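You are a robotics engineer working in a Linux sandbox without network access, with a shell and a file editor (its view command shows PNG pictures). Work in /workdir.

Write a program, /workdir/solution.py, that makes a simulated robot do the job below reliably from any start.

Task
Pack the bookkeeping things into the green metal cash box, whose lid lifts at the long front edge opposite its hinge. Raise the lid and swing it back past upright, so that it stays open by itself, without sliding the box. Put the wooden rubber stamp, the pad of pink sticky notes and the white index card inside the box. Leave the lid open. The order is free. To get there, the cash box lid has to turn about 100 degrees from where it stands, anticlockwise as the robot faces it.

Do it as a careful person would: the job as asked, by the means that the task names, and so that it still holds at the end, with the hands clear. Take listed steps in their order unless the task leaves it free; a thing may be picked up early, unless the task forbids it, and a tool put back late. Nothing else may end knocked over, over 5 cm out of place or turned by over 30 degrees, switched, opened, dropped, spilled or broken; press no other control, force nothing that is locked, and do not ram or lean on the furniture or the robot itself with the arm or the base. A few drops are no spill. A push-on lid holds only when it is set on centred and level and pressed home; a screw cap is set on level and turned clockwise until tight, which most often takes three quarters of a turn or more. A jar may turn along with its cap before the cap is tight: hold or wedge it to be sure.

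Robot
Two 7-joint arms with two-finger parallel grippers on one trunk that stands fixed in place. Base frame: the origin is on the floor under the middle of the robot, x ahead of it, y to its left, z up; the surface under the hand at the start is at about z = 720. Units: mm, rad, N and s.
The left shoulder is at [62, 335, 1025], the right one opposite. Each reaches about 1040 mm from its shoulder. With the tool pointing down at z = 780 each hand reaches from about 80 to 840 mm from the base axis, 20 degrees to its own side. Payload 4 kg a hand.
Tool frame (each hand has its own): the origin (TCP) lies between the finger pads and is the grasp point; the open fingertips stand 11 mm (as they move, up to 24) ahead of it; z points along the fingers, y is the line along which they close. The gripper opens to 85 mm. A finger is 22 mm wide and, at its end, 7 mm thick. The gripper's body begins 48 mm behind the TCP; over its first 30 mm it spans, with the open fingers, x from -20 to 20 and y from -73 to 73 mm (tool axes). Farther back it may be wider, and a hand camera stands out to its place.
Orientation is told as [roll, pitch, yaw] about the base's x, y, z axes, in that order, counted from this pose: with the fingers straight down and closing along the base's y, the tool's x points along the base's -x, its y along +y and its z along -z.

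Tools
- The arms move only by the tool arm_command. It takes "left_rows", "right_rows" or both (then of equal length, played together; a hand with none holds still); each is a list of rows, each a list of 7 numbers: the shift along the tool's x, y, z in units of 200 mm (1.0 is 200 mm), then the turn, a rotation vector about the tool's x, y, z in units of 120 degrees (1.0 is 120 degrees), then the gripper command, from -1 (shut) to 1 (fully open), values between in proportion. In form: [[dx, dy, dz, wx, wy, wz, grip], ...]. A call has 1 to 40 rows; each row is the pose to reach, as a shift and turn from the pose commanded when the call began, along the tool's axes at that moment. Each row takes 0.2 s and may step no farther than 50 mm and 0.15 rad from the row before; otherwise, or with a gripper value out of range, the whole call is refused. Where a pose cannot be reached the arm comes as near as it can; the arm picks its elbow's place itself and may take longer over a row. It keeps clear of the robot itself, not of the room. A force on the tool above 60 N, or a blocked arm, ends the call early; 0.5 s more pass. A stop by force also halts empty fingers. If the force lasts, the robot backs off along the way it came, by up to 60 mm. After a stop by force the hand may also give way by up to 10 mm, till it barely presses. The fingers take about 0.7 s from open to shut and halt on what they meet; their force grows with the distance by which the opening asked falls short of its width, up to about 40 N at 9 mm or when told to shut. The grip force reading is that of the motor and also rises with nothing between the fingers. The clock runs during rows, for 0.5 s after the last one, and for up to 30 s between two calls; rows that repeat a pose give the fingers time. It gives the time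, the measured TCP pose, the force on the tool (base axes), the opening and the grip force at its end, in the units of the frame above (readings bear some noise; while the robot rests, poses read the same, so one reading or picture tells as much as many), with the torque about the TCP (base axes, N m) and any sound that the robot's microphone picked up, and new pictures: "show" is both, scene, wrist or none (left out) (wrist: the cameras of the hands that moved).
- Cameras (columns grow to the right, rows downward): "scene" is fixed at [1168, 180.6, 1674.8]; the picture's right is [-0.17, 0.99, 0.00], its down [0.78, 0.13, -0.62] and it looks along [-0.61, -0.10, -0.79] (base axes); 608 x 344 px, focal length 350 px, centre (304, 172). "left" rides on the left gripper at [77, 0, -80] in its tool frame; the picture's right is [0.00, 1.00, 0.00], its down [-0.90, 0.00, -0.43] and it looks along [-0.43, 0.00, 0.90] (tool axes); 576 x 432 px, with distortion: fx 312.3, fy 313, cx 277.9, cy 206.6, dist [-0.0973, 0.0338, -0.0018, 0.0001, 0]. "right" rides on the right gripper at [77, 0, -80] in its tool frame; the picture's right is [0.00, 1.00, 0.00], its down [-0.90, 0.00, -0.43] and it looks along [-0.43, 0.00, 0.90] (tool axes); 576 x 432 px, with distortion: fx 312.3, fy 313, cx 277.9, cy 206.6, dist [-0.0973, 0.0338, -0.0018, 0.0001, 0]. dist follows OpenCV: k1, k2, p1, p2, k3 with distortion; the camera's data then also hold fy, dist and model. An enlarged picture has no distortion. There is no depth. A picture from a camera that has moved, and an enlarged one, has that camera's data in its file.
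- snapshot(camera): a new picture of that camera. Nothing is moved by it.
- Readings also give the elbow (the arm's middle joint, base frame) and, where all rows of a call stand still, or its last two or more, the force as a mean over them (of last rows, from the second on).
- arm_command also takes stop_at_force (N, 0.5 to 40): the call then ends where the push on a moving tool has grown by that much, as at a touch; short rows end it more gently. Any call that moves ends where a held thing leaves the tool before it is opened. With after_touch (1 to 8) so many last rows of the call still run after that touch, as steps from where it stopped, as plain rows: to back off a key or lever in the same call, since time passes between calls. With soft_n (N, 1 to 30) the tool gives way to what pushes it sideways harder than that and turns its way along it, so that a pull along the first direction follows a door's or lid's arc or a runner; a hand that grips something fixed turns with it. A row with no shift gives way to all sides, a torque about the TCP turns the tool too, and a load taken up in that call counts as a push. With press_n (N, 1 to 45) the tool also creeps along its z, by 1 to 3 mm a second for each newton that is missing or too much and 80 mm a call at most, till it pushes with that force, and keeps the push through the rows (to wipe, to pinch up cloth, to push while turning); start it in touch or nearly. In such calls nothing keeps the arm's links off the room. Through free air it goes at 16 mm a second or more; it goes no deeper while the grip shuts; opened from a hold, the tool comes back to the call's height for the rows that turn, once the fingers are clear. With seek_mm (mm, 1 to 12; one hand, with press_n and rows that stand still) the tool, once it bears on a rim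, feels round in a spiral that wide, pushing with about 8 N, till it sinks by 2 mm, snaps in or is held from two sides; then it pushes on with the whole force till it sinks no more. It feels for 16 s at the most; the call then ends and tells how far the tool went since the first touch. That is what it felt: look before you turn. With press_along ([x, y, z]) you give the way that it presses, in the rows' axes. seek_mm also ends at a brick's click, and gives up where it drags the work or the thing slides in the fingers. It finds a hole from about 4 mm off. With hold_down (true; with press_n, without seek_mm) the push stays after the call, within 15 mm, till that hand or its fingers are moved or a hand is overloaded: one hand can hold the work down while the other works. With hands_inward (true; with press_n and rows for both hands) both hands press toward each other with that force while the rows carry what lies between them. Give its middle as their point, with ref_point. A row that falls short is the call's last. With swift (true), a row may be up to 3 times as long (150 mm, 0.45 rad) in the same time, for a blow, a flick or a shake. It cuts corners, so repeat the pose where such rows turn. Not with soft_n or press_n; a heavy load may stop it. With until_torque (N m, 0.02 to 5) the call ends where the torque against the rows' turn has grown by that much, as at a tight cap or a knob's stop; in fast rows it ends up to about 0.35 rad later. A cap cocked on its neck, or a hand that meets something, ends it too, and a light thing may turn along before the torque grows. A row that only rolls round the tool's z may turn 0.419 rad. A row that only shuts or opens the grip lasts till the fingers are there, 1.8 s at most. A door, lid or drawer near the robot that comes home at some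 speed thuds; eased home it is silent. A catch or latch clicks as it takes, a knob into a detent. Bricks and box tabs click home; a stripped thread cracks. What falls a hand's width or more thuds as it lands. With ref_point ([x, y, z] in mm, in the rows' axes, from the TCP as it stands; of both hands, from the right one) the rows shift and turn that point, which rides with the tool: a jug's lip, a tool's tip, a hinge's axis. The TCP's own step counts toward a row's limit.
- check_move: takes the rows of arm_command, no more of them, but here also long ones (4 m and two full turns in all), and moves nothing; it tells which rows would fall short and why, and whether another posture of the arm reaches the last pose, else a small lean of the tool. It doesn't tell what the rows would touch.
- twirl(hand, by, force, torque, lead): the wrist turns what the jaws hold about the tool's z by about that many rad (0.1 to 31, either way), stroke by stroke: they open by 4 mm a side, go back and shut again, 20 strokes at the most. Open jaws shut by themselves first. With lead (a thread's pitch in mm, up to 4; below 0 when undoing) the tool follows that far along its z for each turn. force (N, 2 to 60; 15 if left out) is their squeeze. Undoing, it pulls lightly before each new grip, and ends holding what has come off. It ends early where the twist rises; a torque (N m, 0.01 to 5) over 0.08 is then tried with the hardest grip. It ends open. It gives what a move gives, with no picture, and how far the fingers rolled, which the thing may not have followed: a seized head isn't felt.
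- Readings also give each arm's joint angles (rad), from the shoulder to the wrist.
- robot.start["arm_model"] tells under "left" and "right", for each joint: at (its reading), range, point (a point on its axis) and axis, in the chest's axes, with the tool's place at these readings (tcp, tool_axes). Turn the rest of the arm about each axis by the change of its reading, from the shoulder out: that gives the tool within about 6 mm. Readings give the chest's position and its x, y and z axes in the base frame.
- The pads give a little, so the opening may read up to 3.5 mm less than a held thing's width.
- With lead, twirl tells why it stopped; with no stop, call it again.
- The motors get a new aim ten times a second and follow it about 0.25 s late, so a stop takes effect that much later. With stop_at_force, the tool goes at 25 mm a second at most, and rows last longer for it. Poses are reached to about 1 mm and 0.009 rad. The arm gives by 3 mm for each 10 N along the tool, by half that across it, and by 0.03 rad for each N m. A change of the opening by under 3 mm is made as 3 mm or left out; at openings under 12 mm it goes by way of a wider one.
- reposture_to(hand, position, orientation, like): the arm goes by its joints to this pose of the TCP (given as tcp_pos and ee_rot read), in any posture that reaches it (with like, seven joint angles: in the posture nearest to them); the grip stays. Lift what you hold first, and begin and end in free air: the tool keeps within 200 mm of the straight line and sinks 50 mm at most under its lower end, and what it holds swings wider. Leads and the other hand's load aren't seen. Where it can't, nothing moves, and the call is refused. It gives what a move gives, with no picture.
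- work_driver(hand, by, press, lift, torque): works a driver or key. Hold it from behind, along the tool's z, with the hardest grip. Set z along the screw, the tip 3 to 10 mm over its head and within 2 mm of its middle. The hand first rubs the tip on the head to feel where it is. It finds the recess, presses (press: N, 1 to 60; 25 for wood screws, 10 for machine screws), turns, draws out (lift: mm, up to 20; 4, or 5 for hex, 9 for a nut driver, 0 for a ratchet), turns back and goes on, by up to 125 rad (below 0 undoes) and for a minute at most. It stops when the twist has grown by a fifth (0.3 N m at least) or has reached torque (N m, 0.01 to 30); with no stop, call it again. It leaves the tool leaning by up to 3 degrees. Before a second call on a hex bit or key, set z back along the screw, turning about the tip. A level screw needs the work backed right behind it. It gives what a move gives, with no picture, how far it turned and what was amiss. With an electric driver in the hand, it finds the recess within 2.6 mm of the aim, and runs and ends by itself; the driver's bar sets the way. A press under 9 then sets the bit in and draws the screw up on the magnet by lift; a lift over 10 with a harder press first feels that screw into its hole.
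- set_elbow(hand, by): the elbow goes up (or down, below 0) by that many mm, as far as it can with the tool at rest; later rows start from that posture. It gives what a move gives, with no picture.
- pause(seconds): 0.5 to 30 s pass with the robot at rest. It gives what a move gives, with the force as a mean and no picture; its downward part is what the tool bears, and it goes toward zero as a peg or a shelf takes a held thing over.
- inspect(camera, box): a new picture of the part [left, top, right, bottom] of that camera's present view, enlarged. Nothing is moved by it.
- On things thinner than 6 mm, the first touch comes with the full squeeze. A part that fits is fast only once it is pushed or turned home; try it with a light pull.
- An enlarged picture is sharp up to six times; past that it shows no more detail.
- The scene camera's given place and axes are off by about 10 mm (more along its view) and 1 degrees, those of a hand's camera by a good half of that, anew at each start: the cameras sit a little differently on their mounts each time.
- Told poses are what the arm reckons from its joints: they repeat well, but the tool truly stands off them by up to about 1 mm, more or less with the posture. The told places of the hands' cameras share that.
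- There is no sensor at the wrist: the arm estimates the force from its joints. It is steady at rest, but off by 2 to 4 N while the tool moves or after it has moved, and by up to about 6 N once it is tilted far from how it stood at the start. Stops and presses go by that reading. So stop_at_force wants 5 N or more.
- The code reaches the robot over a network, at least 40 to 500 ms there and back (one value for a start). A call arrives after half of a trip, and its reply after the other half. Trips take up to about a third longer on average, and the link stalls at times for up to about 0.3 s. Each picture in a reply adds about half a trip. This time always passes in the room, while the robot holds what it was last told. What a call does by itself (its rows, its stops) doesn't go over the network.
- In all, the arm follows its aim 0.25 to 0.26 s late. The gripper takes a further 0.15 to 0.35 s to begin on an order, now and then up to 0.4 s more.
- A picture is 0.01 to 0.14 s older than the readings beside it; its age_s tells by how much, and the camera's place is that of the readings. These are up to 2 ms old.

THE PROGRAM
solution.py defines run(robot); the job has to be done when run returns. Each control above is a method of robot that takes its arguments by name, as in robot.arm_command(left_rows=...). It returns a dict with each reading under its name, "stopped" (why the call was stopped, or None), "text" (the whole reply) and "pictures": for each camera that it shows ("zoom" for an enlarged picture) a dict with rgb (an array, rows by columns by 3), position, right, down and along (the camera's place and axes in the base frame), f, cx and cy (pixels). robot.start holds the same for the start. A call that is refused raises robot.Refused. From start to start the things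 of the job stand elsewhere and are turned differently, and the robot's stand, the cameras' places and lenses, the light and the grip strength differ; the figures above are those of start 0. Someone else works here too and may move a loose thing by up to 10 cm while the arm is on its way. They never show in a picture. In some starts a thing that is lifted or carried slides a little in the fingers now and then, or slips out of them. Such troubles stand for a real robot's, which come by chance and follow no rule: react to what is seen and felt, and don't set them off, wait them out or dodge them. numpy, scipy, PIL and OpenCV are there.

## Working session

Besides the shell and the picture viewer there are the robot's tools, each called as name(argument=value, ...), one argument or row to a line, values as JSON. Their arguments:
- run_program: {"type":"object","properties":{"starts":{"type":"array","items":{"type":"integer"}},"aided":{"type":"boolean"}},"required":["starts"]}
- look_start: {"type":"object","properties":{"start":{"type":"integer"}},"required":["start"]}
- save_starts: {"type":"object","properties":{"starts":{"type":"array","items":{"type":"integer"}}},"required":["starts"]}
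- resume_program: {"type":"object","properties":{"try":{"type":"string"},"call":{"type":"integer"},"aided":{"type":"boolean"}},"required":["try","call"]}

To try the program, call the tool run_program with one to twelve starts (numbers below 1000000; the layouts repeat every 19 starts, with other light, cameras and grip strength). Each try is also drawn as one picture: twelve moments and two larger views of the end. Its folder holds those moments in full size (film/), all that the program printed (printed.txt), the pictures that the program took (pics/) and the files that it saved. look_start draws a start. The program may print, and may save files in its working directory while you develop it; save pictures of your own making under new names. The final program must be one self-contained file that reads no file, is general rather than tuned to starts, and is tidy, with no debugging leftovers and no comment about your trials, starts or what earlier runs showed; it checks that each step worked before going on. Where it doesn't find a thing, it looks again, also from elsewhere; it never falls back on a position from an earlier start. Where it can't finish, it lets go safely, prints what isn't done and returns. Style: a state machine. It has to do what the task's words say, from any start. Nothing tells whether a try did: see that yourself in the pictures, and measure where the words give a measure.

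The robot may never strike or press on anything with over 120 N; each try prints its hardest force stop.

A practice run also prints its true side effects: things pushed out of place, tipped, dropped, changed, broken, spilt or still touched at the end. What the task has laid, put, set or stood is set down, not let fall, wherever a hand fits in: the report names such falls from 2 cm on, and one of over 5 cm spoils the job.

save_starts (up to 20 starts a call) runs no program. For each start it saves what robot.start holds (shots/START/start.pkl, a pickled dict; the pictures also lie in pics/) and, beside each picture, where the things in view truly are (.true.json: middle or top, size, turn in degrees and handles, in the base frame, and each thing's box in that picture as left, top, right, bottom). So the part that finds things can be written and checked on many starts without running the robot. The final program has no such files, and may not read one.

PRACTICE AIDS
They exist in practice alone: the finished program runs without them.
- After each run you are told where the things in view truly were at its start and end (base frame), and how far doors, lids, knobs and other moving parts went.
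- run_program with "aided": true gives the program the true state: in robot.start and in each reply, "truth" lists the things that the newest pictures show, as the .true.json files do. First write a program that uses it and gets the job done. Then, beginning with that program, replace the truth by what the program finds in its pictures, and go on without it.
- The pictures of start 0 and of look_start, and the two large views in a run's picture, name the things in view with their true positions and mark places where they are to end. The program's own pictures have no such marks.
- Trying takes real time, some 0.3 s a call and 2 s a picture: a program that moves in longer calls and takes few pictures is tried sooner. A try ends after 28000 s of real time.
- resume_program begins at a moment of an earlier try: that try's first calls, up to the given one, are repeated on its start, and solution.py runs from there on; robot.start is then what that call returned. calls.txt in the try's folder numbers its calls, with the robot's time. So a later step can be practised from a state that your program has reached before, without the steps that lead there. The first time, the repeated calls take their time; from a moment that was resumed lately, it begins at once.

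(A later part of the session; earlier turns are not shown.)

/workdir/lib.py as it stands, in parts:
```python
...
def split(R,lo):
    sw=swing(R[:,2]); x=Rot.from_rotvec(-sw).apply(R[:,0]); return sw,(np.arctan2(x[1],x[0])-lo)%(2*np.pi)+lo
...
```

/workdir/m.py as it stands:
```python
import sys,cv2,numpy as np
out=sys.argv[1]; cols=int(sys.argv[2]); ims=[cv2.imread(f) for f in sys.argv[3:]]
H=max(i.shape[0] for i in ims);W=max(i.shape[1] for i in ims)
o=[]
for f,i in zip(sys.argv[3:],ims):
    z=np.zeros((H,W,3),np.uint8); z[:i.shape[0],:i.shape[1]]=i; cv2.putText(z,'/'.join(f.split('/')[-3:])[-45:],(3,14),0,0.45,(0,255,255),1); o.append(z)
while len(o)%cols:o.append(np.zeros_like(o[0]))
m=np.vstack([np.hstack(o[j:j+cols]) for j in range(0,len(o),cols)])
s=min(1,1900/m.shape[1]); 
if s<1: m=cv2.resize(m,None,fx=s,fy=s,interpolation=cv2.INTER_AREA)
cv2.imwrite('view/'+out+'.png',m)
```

```bash
cd /workdir && cat > lg.sh <<'EOF'
#!/bin/sh
# usage: lg.sh run start from to
sed -n "${3:-1},${4:-9999}p" /workdir/runs/$1_start$2/log.txt | sed -e 's/array(\[/[/g; s/\])/]/g; s/  */ /g; s/\[ /[/g; s/, /,/g; s/cash box l/lid/g; s/rubber sta/stamp/g; s/sticky not/pad/g; s/index card/card/g' | cut -c1-${5:-260}
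EOF
chmod +x lg.sh; ./lg.sh 010 0 1 130
```

```text
STATE find_box None | box None 0.0 edge None {}
 #1 snap right [('lid',[518.0,-189.0,796.0],-0.0,None),('stamp',[726.0,149.0,759.0],-41.0,0),('pad',[483.0,151.0,725.0],-131.0,0),('card',[846.0,315.0,721.0],91.0,0),('cash box',[520.0,-187.0,746.0],-45.0,0)]
 fit_mount [5.6 -2. -9.4 0.2 0. -0.4]
 track_box (1.0,[520.9,-185.7,720. ,45.1],-0.0)
 #2 arm_ r n=6 t 2.6 [521.4,-185.4,1019.2] F [-0.6,0.3,-0.4] w 85.3 0.2 q [-0.33,0.74,-1.26,1.35,0.7,1.53,2.89] 
 #3 snap right [('lid',[518.0,-189.0,796.0],-0.0,None),('stamp',[726.0,149.0,759.0],-41.0,0),('pad',[483.0,151.0,725.0],-131.0,0),('card',[846.0,315.0,721.0],91.0,0),('cash box',[520.0,-187.0,746.0],-45.0,0)]
 track_box (1.0,[519.7,-186.4,720. ,45.1],-0.0)
 #4 arm_ r n=21 t 7.9 [476.3,-433.0,981.3] F [-1.1,-0.6,-0.1] w 85.3 0.1 q [-1.28,0.88,-1.02,1.54,-0.14,1.27,1.84] 
STATE survey None | box [519.7 -186.4 720. 45.1] -0.0 edge None {}
 #5 arm_ l n=13 t 11.1 [576.2,25.6,889.5] F [-1.2,-0.8,-0.1] w 85.3 0.1 q [0.52,0.82,-0.03,1.13,0.02,1.2,1.81] 
 #6 snap left [('lid',[518.0,-189.0,796.0],-0.0,None),('stamp',[726.0,149.0,759.0],-41.0,0),('pad',[483.0,151.0,725.0],-131.0,0),('card',[846.0,315.0,721.0],91.0,0),('cash box',[520.0,-187.0,746.0],-45.0,0)]
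 fit_mount [-2.4 3.4 -10.3 -0.1 -0.2 -0.6]
 see_solid pades [(0.97,[483.2,151.1,720. ,48.3],1.0)]
 see_solid stampmp [(0.8,[723.1,145.3,720. ,139.7],1.0)]
 see_table_edge [446.2 157.6 720. 134.5]
STATE open_lid pades | box [519.7 -186.4 720. 45.1] -0.0 edge [446.2 157.6 720. 134.5] {'sticky': [483.2,151.1,720. ,48.3],'rubber': [723.1,145.3,720. ,139.7]}
 #7 arm_ l n=10 t 14.3 [501.9,265.6,1005.3] F [-0.2,-0.6,0.4] w 85.3 0.0 q [0.26,0.36,0.18,1.55,-0.07,1.23,1.5] 
 #8 arm_ r n=11 t 17.2 [463.3,-243.4,854.5] F [-0.7,-0.7,-0.9] w 85.3 0.1 q [-0.3,0.63,-0.75,1.88,0.56,0.86,1.61] 
 #9 snap right [('lid',[518.0,-189.0,796.0],-0.0,None),('stamp',[726.0,149.0,759.0],-41.0,0),('pad',[483.0,151.0,725.0],-131.0,0),('card',[846.0,315.0,721.0],91.0,0),('cash box',[520.0,-187.0,746.0],-45.0,0)]
 track_box (0.78,[520.9,-187.5,720. ,44.9],0.0)
 #10 arm_ r n=2 t 18.4 [462.9,-243.7,915.3] F [0.2,0.5,-0.3] w 85.3 0.1 q [-0.36,0.54,-0.83,1.8,0.46,1.01,1.7] 
 #11 arm_ r n=3 t 20.1 [463.0,-243.8,914.9] F [-0.3,0.3,-0.1] w 70.0 0.1 q [-0.36,0.54,-0.83,1.8,0.46,1.01,1.7] 
 #12 arm_ r n=12 t 23.1 [437.3,-275.9,950.6] F [-0.3,-0.2,-2.5] w 70.4 0.0 q [-1.56,1.49,-1.45,2.34,0.5,0.24,2.66] 
 #13 arm_ r n=4 t 24.7 [436.8,-276.4,798.9] F [-0.5,-2.5,-1.1] w 70.4 0.0 q [-1.58,1.83,-1.14,2.23,0.85,0.26,2.77] 
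 #14 arm_ r n=4 t 26.1 [456.8,-257.1,800.6] F [-1.6,-1.7,-2.2] w 70.4 0.0 q [-1.48,1.8,-1.13,2.23,0.88,0.17,2.7] 
 #15 arm_ r n=40 t 34.7 [619.9,-90.0,940.0] F [-1.3,-1.3,0.5] w 63.6 0.0 q [0.08,0.88,-0.76,1.05,0.57,1.35,1.62] 
 #16 arm_ r n=4 t 36.1 [625.7,-82.7,935.4] F [-1.2,-1.5,0.5] w 79.9 0.0 q [0.1,0.9,-0.75,1.02,0.57,1.35,1.62] 
 #17 arm_ r n=2 t 37.1 [622.8,-85.5,1006.4] F [-0.4,0.1,-1.3] w 79.9 0.1 q [0.12,0.84,-0.76,0.88,0.53,1.52,1.67] 
 #18 arm_ r n=16 t 41.0 [477.8,-434.6,980.9] F [-0.8,-0.6,-1.7] w 84.8 0.0 q [-1.27,0.88,-1.01,1.53,-0.13,1.28,1.84] 
 #19 arm_ r n=1 t 41.8 [477.5,-433.2,980.0] F [-0.6,-1.5,-0.8] w 84.8 0.1 q [-1.27,0.88,-1.01,1.53,-0.13,1.27,1.84] 
 #20 snap right [('lid',[612.0,-96.0,854.0],105.0,None),('stamp',[726.0,149.0,759.0],-41.0,0),('pad',[483.0,151.0,725.0],-131.0,0),('card',[846.0,315.0,721.0],91.0,0),('cash box',[520.0,-188.0,746.0],-45.0,0)]
 track_box (0.68,[538.2,-202.4,720. ,45.2],-0.0)
 track_box (0.67,[522. ,-187.5,720. ,45.3],108.9)
STATE open_lid pades | box [538.2 -202.4 720. 45.2] -0.0 edge [446.2 157.6 720. 134.5] {'sticky': [483.2,151.1,720. ,48.3],'rubber': [723.1,145.3,720. ,139.7]}
 #21 arm_ r n=11 t 45.0 [482.3,-260.3,854.5] F [-0.4,-1.4,-0.6] w 84.8 0.0 q [-0.34,0.65,-0.76,1.84,0.58,0.88,1.66] 
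 #22 snap right [('lid',[612.0,-96.0,854.0],105.0,None),('stamp',[726.0,149.0,759.0],-41.0,0),('pad',[483.0,151.0,725.0],-131.0,0),('card',[846.0,315.0,721.0],91.0,0),('cash box',[520.0,-188.0,746.0],-45.0,0)]
 track_box (0.54,[539. ,-197.2,720. ,45.5],-0.0)
 #23 arm_ r n=2 t 46.3 [482.1,-260.0,914.4] F [0.2,0.2,-0.7] w 84.8 0.0 q [-0.39,0.56,-0.83,1.76,0.48,1.02,1.74] 
 #24 arm_ r n=3 t 47.9 [482.3,-259.8,913.9] F [0.1,0.3,-0.1] w 70.0 0.0 q [-0.39,0.56,-0.83,1.76,0.48,1.02,1.74] 
 #25 arm_ r n=11 t 50.7 [456.3,-286.5,951.6] F [-1.6,-1.5,-3.5] w 70.0 0.1 q [-1.53,1.48,-1.47,2.27,0.46,0.3,2.68] 
 #26 arm_ r n=4 t 52.1 [455.8,-286.6,799.1] F [-1.2,-0.8,-0.8] w 70.0 0.0 q [-1.56,1.85,-1.19,2.16,0.79,0.34,2.8] 
 #27 arm_ r n=4 t 53.5 [475.7,-268.2,800.7] F [-6.8,-6.3,-2.0] w 70.4 2.2 q [-1.46,1.82,-1.19,2.15,0.84,0.26,2.71] 
 #28 arm_ r n=1 t 54.4 [477.0,-265.9,799.9] F [-3.7,-5.7,-2.3] w 70.4 1.5 q [-1.46,1.82,-1.18,2.16,0.85,0.23,2.71] 
 #29 arm_ r n=40 t 63.0 [635.9,-95.6,943.9] F [0.0,-0.9,1.4] w 63.1 1.1 q [0.07,0.9,-0.77,0.99,0.58,1.38,1.67] 
 #30 arm_ r n=4 t 64.6 [642.5,-93.0,932.5] F [-0.2,-0.7,-0.6] w 79.9 0.0 q [0.09,0.94,-0.76,0.94,0.58,1.4,1.68] 
 #31 arm_ r n=2 t 65.6 [640.4,-94.9,1003.2] F [-0.3,-0.8,-1.5] w 79.9 0.0 q [0.13,0.89,-0.76,0.78,0.55,1.58,1.73] 
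 #32 arm_ r n=16 t 69.4 [497.8,-444.3,980.4] F [-0.5,-0.4,-1.8] w 85.3 0.0 q [-1.23,0.93,-1.02,1.44,-0.1,1.32,1.82] 
 #33 snap right [('lid',[614.0,-92.0,854.0],105.0,None),('stamp',[726.0,149.0,759.0],-41.0,0),('pad',[483.0,151.0,725.0],-131.0,0),('card',[846.0,315.0,721.0],91.0,0),('cash box',[523.0,-184.0,746.0],-44.0,0)]
 track_box (0.59,[542.6,-200.7,720. ,45.5],-0.0)
 track_box (0.66,[525.9,-185.4,720. ,46.5],104.3)
STATE locate pades | box [525.9 -185.4 720. 46.5] 104.3 edge [446.2 157.6 720. 134.5] {'sticky': [483.2,151.1,720. ,48.3],'rubber': [723.1,145.3,720. ,139.7]}
 #34 arm_ l n=11 t 72.5 [434.9,172.8,837.8] F [0.6,0.3,-0.9] w 85.3 0.0 q [0.37,0.4,-0.03,2.35,-0.58,-0.02,0.59] 
 #35 arm_ l n=1 t 73.3 [435.0,172.3,839.9] F [0.1,0.7,-0.9] w 85.3 0.0 q [0.29,0.4,-0.11,2.36,-0.56,-0.05,0.6] 
 #36 snap left [('lid',[614.0,-92.0,854.0],105.0,None),('stamp',[726.0,149.0,759.0],-41.0,0),('pad',[483.0,151.0,725.0],-131.0,0),('card',[846.0,315.0,721.0],91.0,0),('cash box',[523.0,-184.0,746.0],-44.0,0)]
 see_solid pades [(0.96,[482.7,151. ,720. ,48.6],1.0)]
STATE grasp pades | box [525.9 -185.4 720. 46.5] 104.3 edge [446.2 157.6 720. 134.5] {'rubber': [723.1,145.3,720. ,139.7],'sticky': [482.7,151. ,720. ,48.6]}
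 #37 arm_ l n=5 t 75.3 [482.8,152.0,826.1] F [-0.6,-1.8,1.0] w 85.3 0.1 q [0.62,0.64,0.34,1.78,-0.29,0.78,0.58] 
 #38 snap left [('lid',[614.0,-92.0,854.0],105.0,None),('stamp',[726.0,149.0,759.0],-41.0,0),('pad',[483.0,151.0,725.0],-131.0,0),('card',[846.0,315.0,721.0],91.0,0),('cash box',[523.0,-184.0,746.0],-44.0,0)]
 see_solid pades [(0.97,[482.8,151. ,720. ,48.5],1.0)]
 #39 arm_ l n=2 t 76.6 [482.3,150.0,782.0] F [-0.9,-0.5,1.0] w 85.3 0.0 q [0.6,0.72,0.3,1.81,-0.32,0.66,0.61] 
 #40 snap left [('lid',[614.0,-92.0,854.0],105.0,None),('stamp',[726.0,149.0,759.0],-41.0,0),('pad',[483.0,151.0,725.0],-131.0,0),('card',[846.0,315.0,721.0],91.0,0),('cash box',[523.0,-184.0,746.0],-44.0,0)]
 see_solid pades [(0.98,[483. ,150.9,720. ,48.4],1.0)]
 #41 arm_ l n=1 t 77.7 [482.8,150.9,761.7] F [0.5,-2.0,0.9] w 85.3 0.0 q [0.57,0.75,0.27,1.82,-0.33,0.61,0.63] 
 #42 arm_ l n=7 stop_at t 79.8 [483.5,151.8,736.2] F [-0.2,-1.5,-0.1] w 85.3 0.0 q [0.56,0.81,0.25,1.82,-0.34,0.56,0.63] 
 #43 arm_ l n=3 t 81.6 [483.4,151.7,736.9] F [-0.3,-1.8,0.1] w 76.0 39.4 q [0.56,0.81,0.25,1.82,-0.34,0.56,0.63] 
 #44 arm_ l n=4 t 83.0 [482.7,151.8,811.5] F [0.9,-1.2,0.1] w 76.0 39.8 q [0.62,0.66,0.33,1.79,-0.3,0.74,0.6] 
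STATE set_down pades | box [525.9 -185.4 720. 46.5] 104.3 edge [446.2 157.6 720. 134.5] {'rubber': [723.1,145.3,720. ,139.7],'sticky': [483. ,150.9,720. ,48.4]}
 #45 arm_ r n=1 t 83.8 [488.5,-432.5,980.1] F [1.2,-1.4,-0.2] w 85.3 0.0 q [-1.24,0.91,-1.03,1.49,-0.11,1.3,1.81] 
 #46 snap right [('lid',[614.0,-92.0,854.0],105.0,None),('stamp',[726.0,149.0,759.0],-41.0,0),('pad',[483.0,151.0,799.0],-132.0,0),('card',[846.0,315.0,721.0],91.0,0),('cash box',[523.0,-184.0,746.0],-44.0,0)]
 track_box (0.69,[541.4,-199.5,720. ,45.9],-0.0)
 track_box (0.67,[525. ,-184.5,720. ,45.9],108.0)
TROUBLE set_down there is no room to set the pades down
STATE recover pades | box [541.4 -199.5 720. 45.9] -0.0 edge [446.2 157.6 720. 134.5] {'rubber': [723.1,145.3,720. ,139.7],'sticky': [483. ,150.9,720. ,48.4]}
 #47 paus l n=0 t 85.5 [483.0,151.7,811.3] F [1.2,-2.0,-0.1] w 76.0 39.8 q [0.62,0.66,0.33,1.79,-0.3,0.74,0.6] 
 #48 paus l n=0 t 86.6 [483.0,151.6,811.3] F [1.2,-2.0,-0.1] w 76.0 39.8 q [0.62,0.66,0.33,1.79,-0.3,0.74,0.6] 
 #49 arm_ l n=3 t 88.1 [483.1,151.4,852.2] F [-0.9,-1.3,-0.6] w 64.8 0.1 q [0.63,0.59,0.35,1.75,-0.26,0.84,0.56] stopped in row 3 (left hand): the held thing left the tool; the commanded pose is now the measured one 
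STATE set_down pades | box [541.4 -199.5 720. 45.9] -0.0 edge [446.2 157.6 720. 134.5] {'rubber': [723.1,145.3,720. ,139.7],'sticky': [483. ,150.9,720. ,48.4]}
 #50 arm_ r n=1 t 89.1 [501.3,-445.6,979.4] F [-0.5,-0.7,-0.1] w 85.3 0.2 q [-1.21,0.94,-1.01,1.41,-0.09,1.34,1.81] 
 #51 snap right [('lid',[614.0,-92.0,854.0],105.0,None),('stamp',[726.0,149.0,759.0],-41.0,0),('pad',[498.0,165.0,725.0],-137.0,0),('card',[846.0,315.0,721.0],91.0,0),('cash box',[523.0,-184.0,746.0],-44.0,0)]
 track_box (0.74,[542.8,-200.9,720. ,45.6],-0.0)
 track_box (0.66,[525.9,-185.4,720. ,46.4],100.8)
TROUBLE set_down there is no room to set the pades down
STATE recover pades | box [541.4 -199.5 720. 45.9] -0.0 edge [446.2 157.6 720. 134.5] {'rubber': [723.1,145.3,720. ,139.7],'sticky': [483. ,150.9,720. ,48.4]}
 #52 paus l n=0 t 90.8 [483.1,151.3,852.3] F [-0.9,-1.3,-0.5] w 0.0 28.6 q [0.63,0.59,0.35,1.75,-0.26,0.84,0.56] 
 #53 paus l n=0 t 91.9 [483.2,151.3,852.3] F [-0.8,-1.2,-0.5] w 0.0 28.5 q [0.64,0.59,0.35,1.75,-0.26,0.84,0.56] 
STATE open_lid pades | box [541.4 -199.5 720. 45.9] -0.0 edge [446.2 157.6 720. 134.5] {'rubber': [723.1,145.3,720. ,139.7],'sticky': [483. ,150.9,720. ,48.4]}
 #54 arm_ l n=11 t 94.9 [501.8,265.2,1004.8] F [-0.9,-1.4,-0.3] w 85.3 0.0 q [0.27,0.36,0.19,1.55,-0.07,1.24,1.5] 
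 #55 arm_ r n=11 t 97.7 [487.9,-256.7,855.1] F [0.2,-1.5,-0.8] w 85.3 0.0 q [-0.34,0.67,-0.78,1.82,0.59,0.89,1.66] 
 #56 arm_ r n=1 t 98.5 [485.4,-257.1,855.5] F [1.2,-1.4,-1.1] w 85.3 0.0 q [-0.34,0.67,-0.78,1.82,0.59,0.9,1.66] 
 #57 snap right [('lid',[614.0,-92.0,854.0],105.0,None),('stamp',[726.0,149.0,759.0],-41.0,0),('pad',[498.0,165.0,725.0],-137.0,0),('card',[846.0,315.0,721.0],91.0,0),('cash box',[523.0,-184.0,746.0],-44.0,0)]
 track_box (0.54,[540.7,-192. ,720. ,46.1],-0.0)
 #58 arm_ r n=2 t 99.8 [485.0,-257.5,915.7] F [-0.4,-0.1,0.2] w 85.3 0.0 q [-0.39,0.58,-0.85,1.74,0.5,1.05,1.74] 
 #59 arm_ r n=3 t 101.4 [485.0,-257.4,915.4] F [-0.4,0.0,0.3] w 70.0 0.0 q [-0.39,0.58,-0.85,1.74,0.5,1.05,1.74] 
 #60 arm_ r n=12 t 104.4 [459.5,-282.6,950.4] F [-0.4,-0.6,-2.2] w 70.0 0.0 q [-1.52,1.51,-1.47,2.26,0.5,0.31,2.66] 
 #61 arm_ r n=4 t 105.8 [458.1,-282.3,799.9] F [-1.3,-1.0,-1.2] w 70.0 0.1 q [-1.55,1.85,-1.2,2.16,0.82,0.34,2.78] 
 #62 arm_ r n=4 t 107.2 [479.6,-262.9,799.7] F [-5.0,-5.8,-1.9] w 70.8 1.6 q [-1.44,1.8,-1.18,2.15,0.82,0.24,2.72] 
 #63 arm_ r n=1 t 108.1 [480.6,-260.2,800.5] F [-3.5,-5.5,-3.9] w 70.8 2.1 q [-1.44,1.82,-1.18,2.15,0.83,0.22,2.72] 
 #64 arm_ r n=40 t 116.7 [636.6,-89.9,944.7] F [0.4,-0.6,2.9] w 63.1 1.4 q [0.09,0.9,-0.76,0.98,0.57,1.38,1.68] 
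 #65 arm_ r n=4 t 118.1 [641.5,-85.9,932.7] F [-0.4,-0.8,-0.9] w 80.4 0.1 q [0.1,0.93,-0.75,0.94,0.58,1.39,1.68] 
 #66 arm_ r n=2 t 119.1 [639.9,-88.2,1003.1] F [-0.4,-0.9,-1.9] w 80.4 0.0 q [0.14,0.89,-0.75,0.79,0.55,1.56,1.73] 
 #67 arm_ r n=16 t 123.0 [501.2,-439.4,981.3] F [0.1,-1.6,-0.1] w 85.3 0.1 q [-1.2,0.92,-0.99,1.43,-0.12,1.33,1.82] 
 #68 arm_ r n=1 t 123.8 [502.8,-438.9,980.0] F [-1.9,-0.6,-0.5] w 85.3 0.0 q [-1.21,0.92,-1.0,1.44,-0.12,1.31,1.83] 
 #69 snap right [('lid',[617.0,-86.0,854.0],105.0,None),('stamp',[726.0,149.0,759.0],-41.0,0),('pad',[498.0,165.0,725.0],-137.0,0),('card',[846.0,315.0,721.0],91.0,0),('cash box',[527.0,-180.0,746.0],-44.0,0)]
 track_box (0.63,[546.9,-195.7,720. ,46. ],-0.0)
 track_box (0.63,[529.7,-180.5,720. ,46.9],105.5)
STATE open_lid pades | box [540.7 -192. 720. 46.1] -0.0 edge [446.2 157.6 720. 134.5] {'rubber': [723.1,145.3,720. ,139.7],'sticky': [483. ,150.9,720. ,48.4]}
 #70 arm_ r n=11 t 127.0 [484.0,-250.4,853.9] F [0.7,-0.5,0.0] w 85.3 0.0 q [-0.31,0.66,-0.75,1.82,0.58,0.89,1.66] 
 #71 arm_ r n=1 t 127.8 [485.1,-249.9,855.3] F [-0.3,-0.9,-0.5] w 85.3 0.0 q [-0.31,0.66,-0.76,1.82,0.57,0.89,1.66] 
 #72 snap right [('lid',[617.0,-86.0,854.0],105.0,None),('stamp',[726.0,149.0,759.0],-41.0,0),('pad',[498.0,165.0,725.0],-137.0,0),('card',[846.0,315.0,721.0],91.0,0),('cash box',[527.0,-180.0,746.0],-44.0,0)]
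 track_box (0.55,[545.9,-188.4,720. ,46.8],0.0)
 #73 arm_ r n=2 t 129.3 [485.8,-248.9,915.4] F [0.2,-0.2,-1.1] w 85.3 0.1 q [-0.36,0.58,-0.83,1.74,0.48,1.04,1.74] 
 #74 arm_ r n=3 t 130.9 [485.8,-248.9,915.3] F [0.1,-0.2,-1.0] w 70.4 0.0 q [-0.36,0.58,-0.83,1.74,0.48,1.04,1.74] 
 #75 arm_ r n=12 t 133.9 [465.1,-280.4,950.3] F [-1.2,-0.3,-2.9] w 70.4 0.0 q [-1.5,1.5,-1.47,2.24,0.47,0.31,2.68] 
 #76 arm_ r n=4 t 135.3 [464.6,-279.2,799.5] F [-0.9,-1.7,-2.1] w 70.4 0.0 q [-1.52,1.84,-1.2,2.14,0.78,0.34,2.8] 
 #77 arm_ r n=3 t 136.5 [480.9,-262.5,800.3] F [-1.1,-2.5,-2.6] w 70.4 0.0 q [-1.44,1.82,-1.2,2.13,0.79,0.26,2.77] 
 #78 arm_ r n=40 t 145.2 [641.5,-86.4,942.3] F [0.4,-0.3,3.0] w 63.1 0.1 q [0.11,0.92,-0.74,0.93,0.57,1.41,1.7] 
 #79 arm_ r n=4 t 146.6 [646.5,-81.8,933.2] F [-1.1,-0.7,0.1] w 79.9 0.0 q [0.12,0.95,-0.74,0.9,0.57,1.41,1.7] 
 #80 arm_ r n=2 t 148.3 [644.5,-84.0,1002.0] F [-0.6,-0.2,-0.4] w 79.9 0.1 q [0.15,0.9,-0.74,0.74,0.54,1.58,1.75] 
 #81 arm_ r n=16 t 152.2 [510.1,-435.7,981.7] F [-0.4,-1.3,-0.7] w 84.8 0.1 q [-1.18,0.93,-0.99,1.4,-0.12,1.33,1.82] 
 #82 arm_ r n=1 t 153.7 [510.3,-436.0,980.2] F [-1.7,-1.5,-1.0] w 84.8 0.0 q [-1.18,0.93,-0.99,1.41,-0.12,1.33,1.82] 
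 #83 snap right [('lid',[617.0,-86.0,854.0],105.0,None),('stamp',[726.0,149.0,759.0],-41.0,0),('pad',[498.0,165.0,725.0],-137.0,0),('card',[846.0,315.0,721.0],91.0,0),('cash box',[527.0,-180.0,746.0],-44.0,0)]
 track_box (0.64,[547. ,-195.5,720. ,46.2],-0.0)
 track_box (0.65,[529.9,-180.6,720. ,47.1],102.9)
STATE locate pades | box [529.9 -180.6 720. 47.1] 102.9 edge [446.2 157.6 720. 134.5] {'rubber': [723.1,145.3,720. ,139.7],'sticky': [483. ,150.9,720. ,48.4]}
 #84 arm_ l n=11 t 157.0 [434.4,171.9,837.9] F [-1.5,-0.8,1.2] w 85.3 0.0 q [0.33,0.4,-0.08,2.36,-0.64,-0.05,0.66] 
 #85 snap left [('lid',[617.0,-86.0,854.0],105.0,None),('stamp',[726.0,149.0,759.0],-41.0,0),('pad',[498.0,165.0,725.0],-137.0,0),('card',[846.0,315.0,721.0],91.0,0),('cash box',[527.0,-180.0,746.0],-44.0,0)]
 see_solid pades [(0.96,[498.2,165.3,720. ,42.6],1.0)]
STATE grasp pades | box [529.9 -180.6 720. 47.1] 102.9 edge [446.2 157.6 720. 134.5] {'rubber': [723.1,145.3,720. ,139.7],'sticky': [498.2,165.3,720. ,42.6]}
 #86 arm_ l n=5 t 159.1 [498.0,165.9,827.1] F [-1.2,-0.8,0.9] w 85.3 0.1 q [0.59,0.65,0.35,1.75,-0.29,0.8,0.73] 
 #87 snap left [('lid',[617.0,-86.0,854.0],105.0,None),('stamp',[726.0,149.0,759.0],-41.0,0),('pad',[498.0,165.0,725.0],-137.0,0),('card',[846.0,315.0,721.0],91.0,0),('cash box',[527.0,-180.0,746.0],-44.0,0)]
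```

View /workdir/runs/010_start0/film.png

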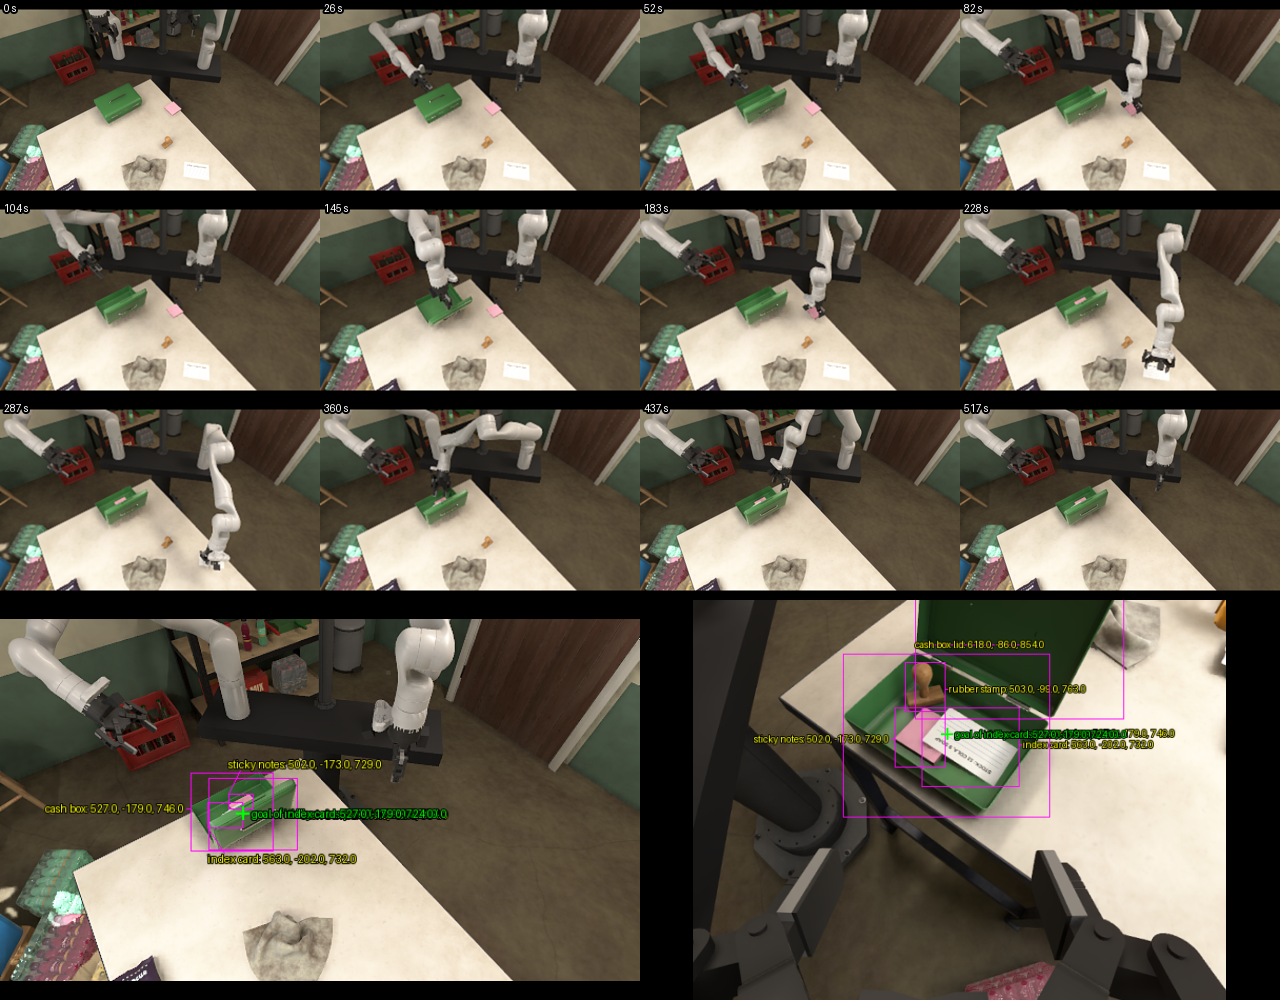

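```bash
cd /workdir && cat > lg.py <<'EOF'
import sys,re
run,s=sys.argv[1:3]; a=int(sys.argv[3]) if len(sys.argv)>3 else 0; b=int(sys.argv[4]) if len(sys.argv)>4 else 99999
mode=sys.argv[5] if len(sys.argv)>5 else ''
n=0; last={}; lastS={}
for l in open(f'/workdir/runs/{run}_start{s}/log.txt'):
    l=re.sub(r'array\((\[.*?\])\)',r'\1',l.rstrip()); l=re.sub(r'\s+',' ',l).replace('[ ','[').replace(', ',',').replace(' ,',',').replace('.0,',',').replace('.0]',']').replace('. ',' ').replace('.,',',')
    for x,y in(('cash box l','lid'),('rubber stamp','stamp'),('rubber sta','stamp'),('sticky notes','pad'),('sticky not','pad'),('index card','card'),('cash box','box'),("'",''),('; the commanded pose is now the measured one','')): l=l.replace(x,y)
    m=re.match(r' #(\d+) (\w+)',l)
    if m:
        n=int(m[1])
        if m[2]=='snap':
            items=re.findall(r'\((\w+),(.*?)\)',l); l=l[:l.index('[')] if '[' in l else l
            for k,v in items:
                if last.get(k)!=v: l+=f' T:{k} {v}'; last[k]=v
        else:
            if 'q' not in mode: l=re.sub(r' q \[.*?\]','',l)
            l=re.sub(r' t [\d.]+','',l)
            if 's' in mode and 'stop' not in l: continue
    if l.startswith('STATE') and 'v' not in mode: l=l.split('|')[0]
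    if a<=n<=b: print(l[:240])
EOF
python3 lg.py 010 0 88 300 s | grep -v track_box | cut -c1-200
```

```text
 #89 snap left 
 see_solid pad [(0.98,[498,165.6,720,42.7],1.0)]
 #91 arm_ l n=7 stop_at [497.8,165.9,737.1] F [-1.5,-0.4,-0.9] w 85.3 0.0
 #93 arm_ l n=4 [498.1,166.2,810.8] F [-0.6,-0.5,-0.7] w 0.0 10.3 stopped in row 4 (left hand): the held thing left the tool
TROUBLE grasp the left arm stopped: stopped in row 4 (left hand): the held thing left the tool
STATE recover pad 
STATE locate pad 
 #99 snap left  T:pad [507,172,725],-137,0
 see_solid pad [(0.96,[507,172,720,42.4],1.0)]
STATE grasp pad 
 #101 snap left 
 see_solid pad [(0.97,[507.9,172.4,720,42.2],1.0)]
 #103 snap left 
 see_solid pad [(0.98,[507.4,172.5,720,42.4],1.0)]
 #105 arm_ l n=7 stop_at [507.2,172.2,736.5] F [-0.5,-1.8,0.6] w 85.3 0.0
STATE set_down pad 
 #109 snap right  T:pad [507,172,800],-137,0
 #112 arm_ l n=13 stop_at [501.8,-174.7,752.2] F [-0.8,0.5,1] w 76.0 39.1
 #113 arm_ l n=9 stop_at [502.1,-174.9,746.6] F [0.7,0.2,0.4] w 76.0 39.1 stopped in row 8 (left hand): the force on the tool changed by as much as was asked; the commanded pose now lies on the rows l
STATE check pad 
 #117 snap left  T:pad [502,-174,729],137,0
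 see_solid pad [(0.63,[502,-174.1,720,44.9],1.0)]
STATE locate card 
 #118 snap scene 
 see_card [(1,[849.1,311.3,720,91.1],1.0)]
 #120 snap left 
 see_card [(1,[845.9,315.7,720,90.7],1.0)]
 see_table_edge None
STATE slide_card card 
 #122 snap left 
 see_card [(0.93,[846.1,315.4,720,90.7],1.0)]
 #125 arm_ l n=7 stop_at [859.7,302.6,748.7] F [-2.5,-1.5,7.1] w 16.4 0.0
TROUBLE slide_card the fingers did not touch the card
STATE recover card 
STATE locate card 
 #131 snap left  T:card [847,315,721],91,0
 see_card [(1,[847.7,315.8,720,90.7],1.0)]
 see_table_edge None
STATE slide_card card 
 #133 snap left 
 see_card [(0.93,[847.4,315.6,720,90.7],1.0)]
 #136 arm_ l n=7 stop_at [860.9,303.2,748.9] F [-2.2,-0.8,5.7] w 15.5 0.1
TROUBLE slide_card the fingers did not touch the card
STATE recover card 
STATE locate card 
 #142 snap left  T:card [848,315,721],91,0
 see_card [(1,[847.7,315.8,720,90.7],1.0)]
 see_table_edge None
STATE slide_card card 
 #145 snap left 
 see_card [(0.94,[847.8,315.7,720,90.7],1.0)]
 #148 arm_ l n=7 stop_at [860.6,303.3,748.9] F [-1.7,-0.9,6] w 16.0 0.1
TROUBLE slide_card the fingers did not touch the card
STATE recover card 
STATE locate card 
 #154 snap left 
 see_card [(1,[848.6,315.6,720,90.7],1.0)]
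 see_table_edge None
STATE slide_card card 
 #156 snap left 
 see_card [(0.94,[848.4,315.6,720,90.8],1.0)]
 #159 arm_ l n=7 stop_at [860.8,302.6,749.2] F [0.3,-0.3,2] w 15.5 0.0 stopped in row 7 (left hand): the force on the tool changed by as much as was asked; the commanded pose now lies on the rows line
 #163 snap left  T:card [774,391,721],92,0
 see_card [(1,[774.5,392,720,91.3],1.0)]
 see_table_edge [727.2 439.6 720 134.8]
 #165 snap left 
 see_card [(0.96,[774.1,391.9,720,91.3],1.0)]
 #168 arm_ l n=7 stop_at [795.7,379,747.9] F [0.7,0.3,5.7] w 16.4 0.4
TROUBLE slide_card the fingers did not touch the card
STATE recover card 
STATE locate card 
 #174 snap left  T:card [774,391,721],91,0
 see_card [(1,[774.5,392.1,720,91.2],1.0)]
 see_table_edge [727.2 439.8 720 134.8]
STATE slide_card card 
 #176 snap left 
 see_card [(0.97,[774.4,391.9,720,91.3],1.0)]
 #179 arm_ l n=8 stop_at [795.3,380.2,747.8] F [-0.7,-0.2,0.8] w 16.0 0.0 stopped in row 8 (left hand): the force on the tool changed by as much as was asked; the commanded pose now lies on the rows l
 #183 snap left  T:card [737,427,721],92,0
 see_card [(1,[736.9,428.1,720,92.1],1.0)]
 see_table_edge [726.1 439 720 134.8]
STATE pinch_card card 
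 #189 arm_ l n=18 stop_at [709.2,472.8,722.2] F [0.3,0.1,1.2] w 30.0 0.1
STATE lay_card card 
 #193 snap right  T:card [777,391,850],90,25
TROUBLE lay_card the left arm fell short
STATE recover card 
STATE lay_card card 
 #198 snap right  T:card [488,102,923],105,40
 #200 snap right  T:card [580,-226,850],136,50
 track_held_card [-6.5 -1.2 0 -1.1]
 #202 arm_ l n=16 stop_at [541.7,-215.3,814.9] F [0.5,0.3,1.8] w 2.4 33.9
STATE check card 
 #211 snap left  T:card [562,-203,732],139,7
 see_card [(0.66,[564,-201.8,720,137.7],1.0),(0.64,[560.8,-232.6,720,47.1],1.0),(0.64,[588.7,-189.8,720,135.7],1.0)]
STATE locate stamp 
 #213 snap left 
 see_solid stamp [(0.95,[726.1,149.2,720,139.5],1.0)]
STATE grasp stamp 
 #215 snap left 
 see_solid stamp [(0.97,[726.9,149.5,720,137.6],1.0)]
 #217 snap left 
 see_solid stamp [(0.97,[726.6,149.4,720,137.8],1.0)]
 #220 arm_ l n=7 stop_at [725.8,149.3,788.2] F [-1.1,-0.6,1] w 84.8 0.0
STATE set_down stamp 
 #223 snap right  T:stamp [726,150,834],-41,0
 #226 arm_ l n=13 stop_at [498.4,-104,804] F [-0.3,-0.2,-0.3] w 31.2 39.4
 #227 arm_ l n=10 stop_at [499.3,-104.9,791.8] F [-1.3,0.4,3.2] w 30.8 39.4 stopped in row 10 (left hand): the force on the tool changed by as much as was asked; the commanded pose now lies on the row
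STATE check stamp 
 #231 snap left  T:stamp [499,-104,763],-171,0
 see_solid stamp [(0.66,[499.5,-104.1,720,14 ],1.0)]
STATE review stamp 
 #234 snap left 
 see_solid pad []
 see_colour_in_box pad [490.2 -170.2 720 47.1]
 #236 snap left 
 see_card [(0.7,[582.4,-181.8,720,138.3],1.0),(0.63,[564.4,-202.2,720,137.6],1.0)]
 #238 snap left 
 see_solid stamp [(0.68,[498.9,-103.9,720,14.4],1.0)]
 #240 snap right 
STATE find_parking stamp 
 #243 snap left 
STATE locate stamp 
 #245 snap left 
 see_solid stamp []
 see_colour_in_box stamp None
 #246 snap scene 
 see_solid stamp []
 #248 snap left 
 see_solid stamp [(0.93,[499.6,-104.2,720,10.5],1.0)]
 #250 snap left 
 see_solid stamp []
 see_colour_in_box stamp None
 #252 snap left 
 see_solid stamp [(0.79,[500.1,-107,720,11.3],1.0)]
 #254 snap left 
 see_solid stamp []
 see_colour_in_box stamp None
 #256 snap left  T:lid [618,-86,854],105,None T:pad [502,-173,729],136,0 T:card [562,-202,732],139,7 T:box [527,-179,746],-44,0
 see_solid stamp []
 see_colour_in_box stamp None
 #258 snap left 
 see_solid stamp []
 see_colour_in_box stamp None
 #260 snap left 
 see_solid stamp []
 see_colour_in_box stamp None
 #262 snap left 
 see_solid stamp []
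 see_colour_in_box stamp None
 #264 snap left 
 see_solid stamp [(0.84,[500.7,-105.3,720,10.7],1.0)]
 #267 snap left 
 see_solid stamp []
 see_colour_in_box stamp None
TROUBLE locate the stamp was not found
STATE recover stamp 
STATE open_lid pad 
 #272 snap right 
 #284 snap right  T:stamp [503,-99,763],-171,0 T:card [563,-202,732],139,7
STATE locate stamp 
 #285 snap scene 
 see_solid stamp []
 #288 snap left 
 see_solid stamp [(0.67,[504.2,-98,720,2.5],1.0)]
 #290 snap left 
 see_solid stamp [(0.83,[503.3,-100.1,720,9.4],1.0)]
STATE review stamp 
 #292 snap left 
 see_solid pad []
 see_colour_in_box pad [490.2 -169.4 720 46.9]
 #294 snap left 
 see_card [(0.65,[559.6,-194.4,720,136 ],1.0)]
 #297 snap left 
 see_solid stamp [(0.62,[503.4,-99.1,720,12.7],1.0)]
 #300 snap right 
STATE finish stamp 
STATE report stamp 
END cpu 21.992083576 {box: 1,survey: 1,lid: 5,pad: 3,recover: 9,(put,pad): 1,card: 5,(put,card): 1,stamp: 2,review: 2,(park,stamp): 1}
```

```bash
cd /workdir && python3 lg.py 010 0 183 211 q | grep -v track_box | cut -c1-200; cd runs/010_start0/pics; ls | grep png | tr '\n' ' '; cd /workdir; python3 m.py a 4 $(for n in 020_right 117_left 120_left 163_left 200_right 211_left 231_left 234_left 236_left 238_left 248_left 036_left; do echo runs/010_start0/pics/$n.png; done)
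```

```text
 #183 snap left  T:card [737,427,721],92,0
 see_card [(1,[736.9,428.1,720,92.1],1.0)]
 see_table_edge [726.1 439 720 134.8]
STATE pinch_card card 
 #184 arm_ l n=4 [679.3,525.7,942.4] F [-0.2,-1.2,0.9] w 85.3 0.1 q [-0.28,0.62,0.12,1.41,-0.26,0.72,0.39]
 #185 repo l n=0 [679.8,526.1,942.1] F [1.1,-1.4,0.4] w 85.3 0.0 q [-0.64,1.33,0.4,0.91,1.4,-1.98,0.66]
 #186 arm_ l n=3 [679.5,526.4,942] F [1.1,-1.3,0.4] w 30.0 0.0 q [-0.64,1.33,0.4,0.91,1.4,-1.98,0.66]
 #187 arm_ l n=6 [667.6,546.7,722] F [2.8,-2.2,2.5] w 30.0 0.2 q [-0.8,1.9,0.2,0.24,1.53,-1.85,0.58]
 #188 arm_ l n=1 [674.9,535.6,722.1] F [2.2,-0.1,1.3] w 30.0 0.0 q [-0.77,1.87,0.19,0.3,1.53,-1.84,0.62]
 #189 arm_ l n=18 stop_at [709.2,472.8,722.2] F [0.3,0.1,1.2] w 30.0 0.1 q [-0.65,1.79,0.18,0.52,1.5,-1.75,0.75]
 #190 arm_ l n=3 [708.9,472.8,721.9] F [2.4,0.6,0.6] w 2.4 33.4 q [-0.65,1.78,0.18,0.52,1.51,-1.75,0.74]
 #191 arm_ l n=4 [709,474,747] F [2.4,-0.6,-0.1] w 2.4 33.5 q [-0.65,1.72,0.18,0.6,1.51,-1.77,0.76]
 #192 arm_ l n=7 [751.1,432.2,871.8] F [1.8,-0.4,-0.6] w 2.4 34.0 q [-0.43,1.21,0.34,0.99,1.68,-1.53,0.61]
STATE lay_card card 
 #193 snap right  T:card [777,391,850],90,25
 #194 arm_ l n=36 [455.8,127.1,916.6] F [0.1,-1,0.6] w 2.4 34.6 q [-0.64,1.01,-1.52,2.53,2.29,0.93,0.02]
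TROUBLE lay_card the left arm fell short
STATE recover card 
 #195 paus l n=0 [455.7,127.1,916.4] F [0.6,-1.1,0.9] w 2.4 34.1 q [-0.64,1.01,-1.52,2.53,2.3,0.94,0.02]
 #196 paus l n=0 [455.7,127.1,916.4] F [0.6,-0.9,0.8] w 2.4 33.8 q [-0.64,1.01,-1.52,2.53,2.3,0.94,0.02]
 #197 arm_ l n=3 [455.3,126.8,957.5] F [0.5,0.1,0.5] w 2.4 34.0 q [-0.75,0.87,-1.63,2.47,2.12,0.78,0.1]
STATE lay_card card 
 #198 snap right  T:card [488,102,923],105,40
 #199 arm_ l n=22 [539.9,-224.3,886.7] F [-0.3,1.6,1.5] w 2.4 34.0 q [0.74,1.12,-0.9,1.22,1.72,1.33,0.19]
 #200 snap right  T:card [580,-226,850],136,50
 track_held_card [-6.5 -1.2 0 -1.1]
 #201 arm_ l n=1 [540.5,-217,892.4] F [1.4,0.5,1.6] w 2.4 33.4 q [0.74,1.12,-0.91,1.23,1.72,1.36,0.2]
 #202 arm_ l n=16 stop_at [541.7,-215.3,814.9] F [0.5,0.3,1.8] w 2.4 33.9 q [0.75,1.23,-0.85,1.25,1.8,1.3,0.08]
 #203 arm_ l n=13 [509.1,-181.2,782.2] F [-0.8,1.5,2.2] w 70.0 0.0 q [0.73,1.23,-0.84,1.45,1.87,1.32,-0.12]
 #204 arm_ l n=4 [490.3,-180.7,810.1] F [0.7,1.2,2.1] w 70.0 0.1 q [0.74,1.17,-0.86,1.49,1.82,1.35,-0.12]
 #205 arm_ l n=4 [490.9,-180.7,885.2] F [2.3,0.2,1] w 70.0 0.1 q [0.72,1.05,-0.92,1.47,1.72,1.39,0]
 #206 arm_ l n=19 [500.7,264.2,1004.9] F [-1.2,0.4,2.5] w 84.8 0.1 q [-1.03,0.31,-1.51,2.35,1.76,0.53,0.24]
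 #207 arm_ l n=1 [501.6,265.2,1004.8] F [-1.2,1,3.2] w 84.8 0.1 q [-1.03,0.31,-1.51,2.35,1.76,0.53,0.24]
 #208 repo l n=0 [501.8,264.7,1005] F [-1,-1.9,1.7] w 84.8 0.2 q [0.63,0.41,0.7,1.57,-0.27,1.26,1.68]
STATE check card 
 #209 arm_ l n=22 [545.1,-178.1,837.7] F [0.6,-1.2,0.1] w 84.8 0.0 q [1.11,0.92,0.61,1.33,-0.79,0.69,0.55]
 #210 arm_ l n=1 [547.3,-179,839.3] F [0.3,-0.5,-0.1] w 84.8 0.1 q [1.11,0.92,0.61,1.33,-0.8,0.69,0.55]
 #211 snap left  T:card [562,-203,732],139,7
 see_card [(0.66,[564,-201.8,720,137.7],1.0),(0.64,[560.8,-232.6,720,47.1],1.0),(0.64,[588.7,-189.8,720,135.7],1.0)]
STATE locate stamp 
000_left.png 000_right.png 000_scene.png 001_right.png 003_right.png 007_left.png 011_right.png 026_right.png 028_right.png 043_right.png 046_left.png 049_left.png 051_left.png 058_right.png 064_right.png 072_right.png 087_right.png 090_right.png 104_right.png 106_left.png 108_left.png 110_left.png 122_left.png 124_left.png 126_left.png 133_right.png 142_left.png 143_scene.png 145_left.png 147_left.png 157_left.png 160_left.png 170_left.png 173_left.png 183_left.png 185_left.png 193_left.png 195_left.png 205_left.png 207_left.png 215_left.png 226_right.png 232_right.png 234_right.png 247_left.png 249_left.png 251_left.png 253_left.png 259_right.png 268_left.png 271_left.png 273_left.png 275_left.png 278_right.png 281_left.png 283_left.png 284_scene.png 286_left.png 288_left.png 290_left.png 292_left.png 294_left.png 296_left.png 298_left.png 300_left.png 302_left.png 306_left.png 311_right.png 324_right.png 325_scene.png 328_left.png 330_left.png 332_left.png 334_left.png 337_left.png 340_right.png [ WARN:0@0.010] global loadsave.cpp:275 findDecoder imread_('runs/010_start0/pics/020_right.png'): can't open/read file: check file path/integrity
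[ WARN:0@0.010] global loadsave.cpp:275 findDecoder imread_('runs/010_start0/pics/117_left.png'): can't open/read file: check file path/integrity
[ WARN:0@0.010] global loadsave.cpp:275 findDecoder imread_('runs/010_start0/pics/120_left.png'): can't open/read file: check file path/integrity
[ WARN:0@0.010] global loadsave.cpp:275 findDecoder imread_('runs/010_start0/pics/163_left.png'): can't open/read file: check file path/integrity
[ WARN:0@0.010] global loadsave.cpp:275 findDecoder imread_('runs/010_start0/pics/200_right.png'): can't open/read file: check file path/integrity
[ WARN:0@0.010] global loadsave.cpp:275 findDecoder imread_('runs/010_start0/pics/211_left.png'): can't open/read file: check file path/integrity
[ WARN:0@0.010] global loadsave.cpp:275 findDecoder imread_('runs/010_start0/pics/231_left.png'): can't open/read file: check file path/integrity
[ WARN:0@0.010] global loadsave.cpp:275 findDecoder imread_('runs/010_start0/pics/234_left.png'): can't open/read file: check file path/integrity
[ WARN:0@0.010] global loadsave.cpp:275 findDecoder imread_('runs/010_start0/pics/236_left.png'): can't open/read file: check file path/integrity
[ WARN:0@0.010] global loadsave.cpp:275 findDecoder imread_('runs/010_start0/pics/238_left.png'): can't open/read file: check file path/integrity
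[ WARN:0@0.010] global loadsave.cpp:275 findDecoder imread_('runs/010_start0/pics/248_left.png'): can't open/read file: check file path/integrity
[ WARN:0@0.010] global loadsave.cpp:275 findDecoder imread_('runs/010_start0/pics/036_left.png'): can't open/read file: check file path/integrity
Traceback (most recent call last):
  File "/workdir/m.py", line 3, in <module>
    H=max(i.shape[0] for i in ims);W=max(i.shape[1] for i in ims)
  File "/workdir/m.py", line 3, in <genexpr>
    H=max(i.shape[0] for i in ims);W=max(i.shape[1] for i in ims)
          ^^^^^^^
AttributeError: 'NoneType' object has no attribute 'shape'
```

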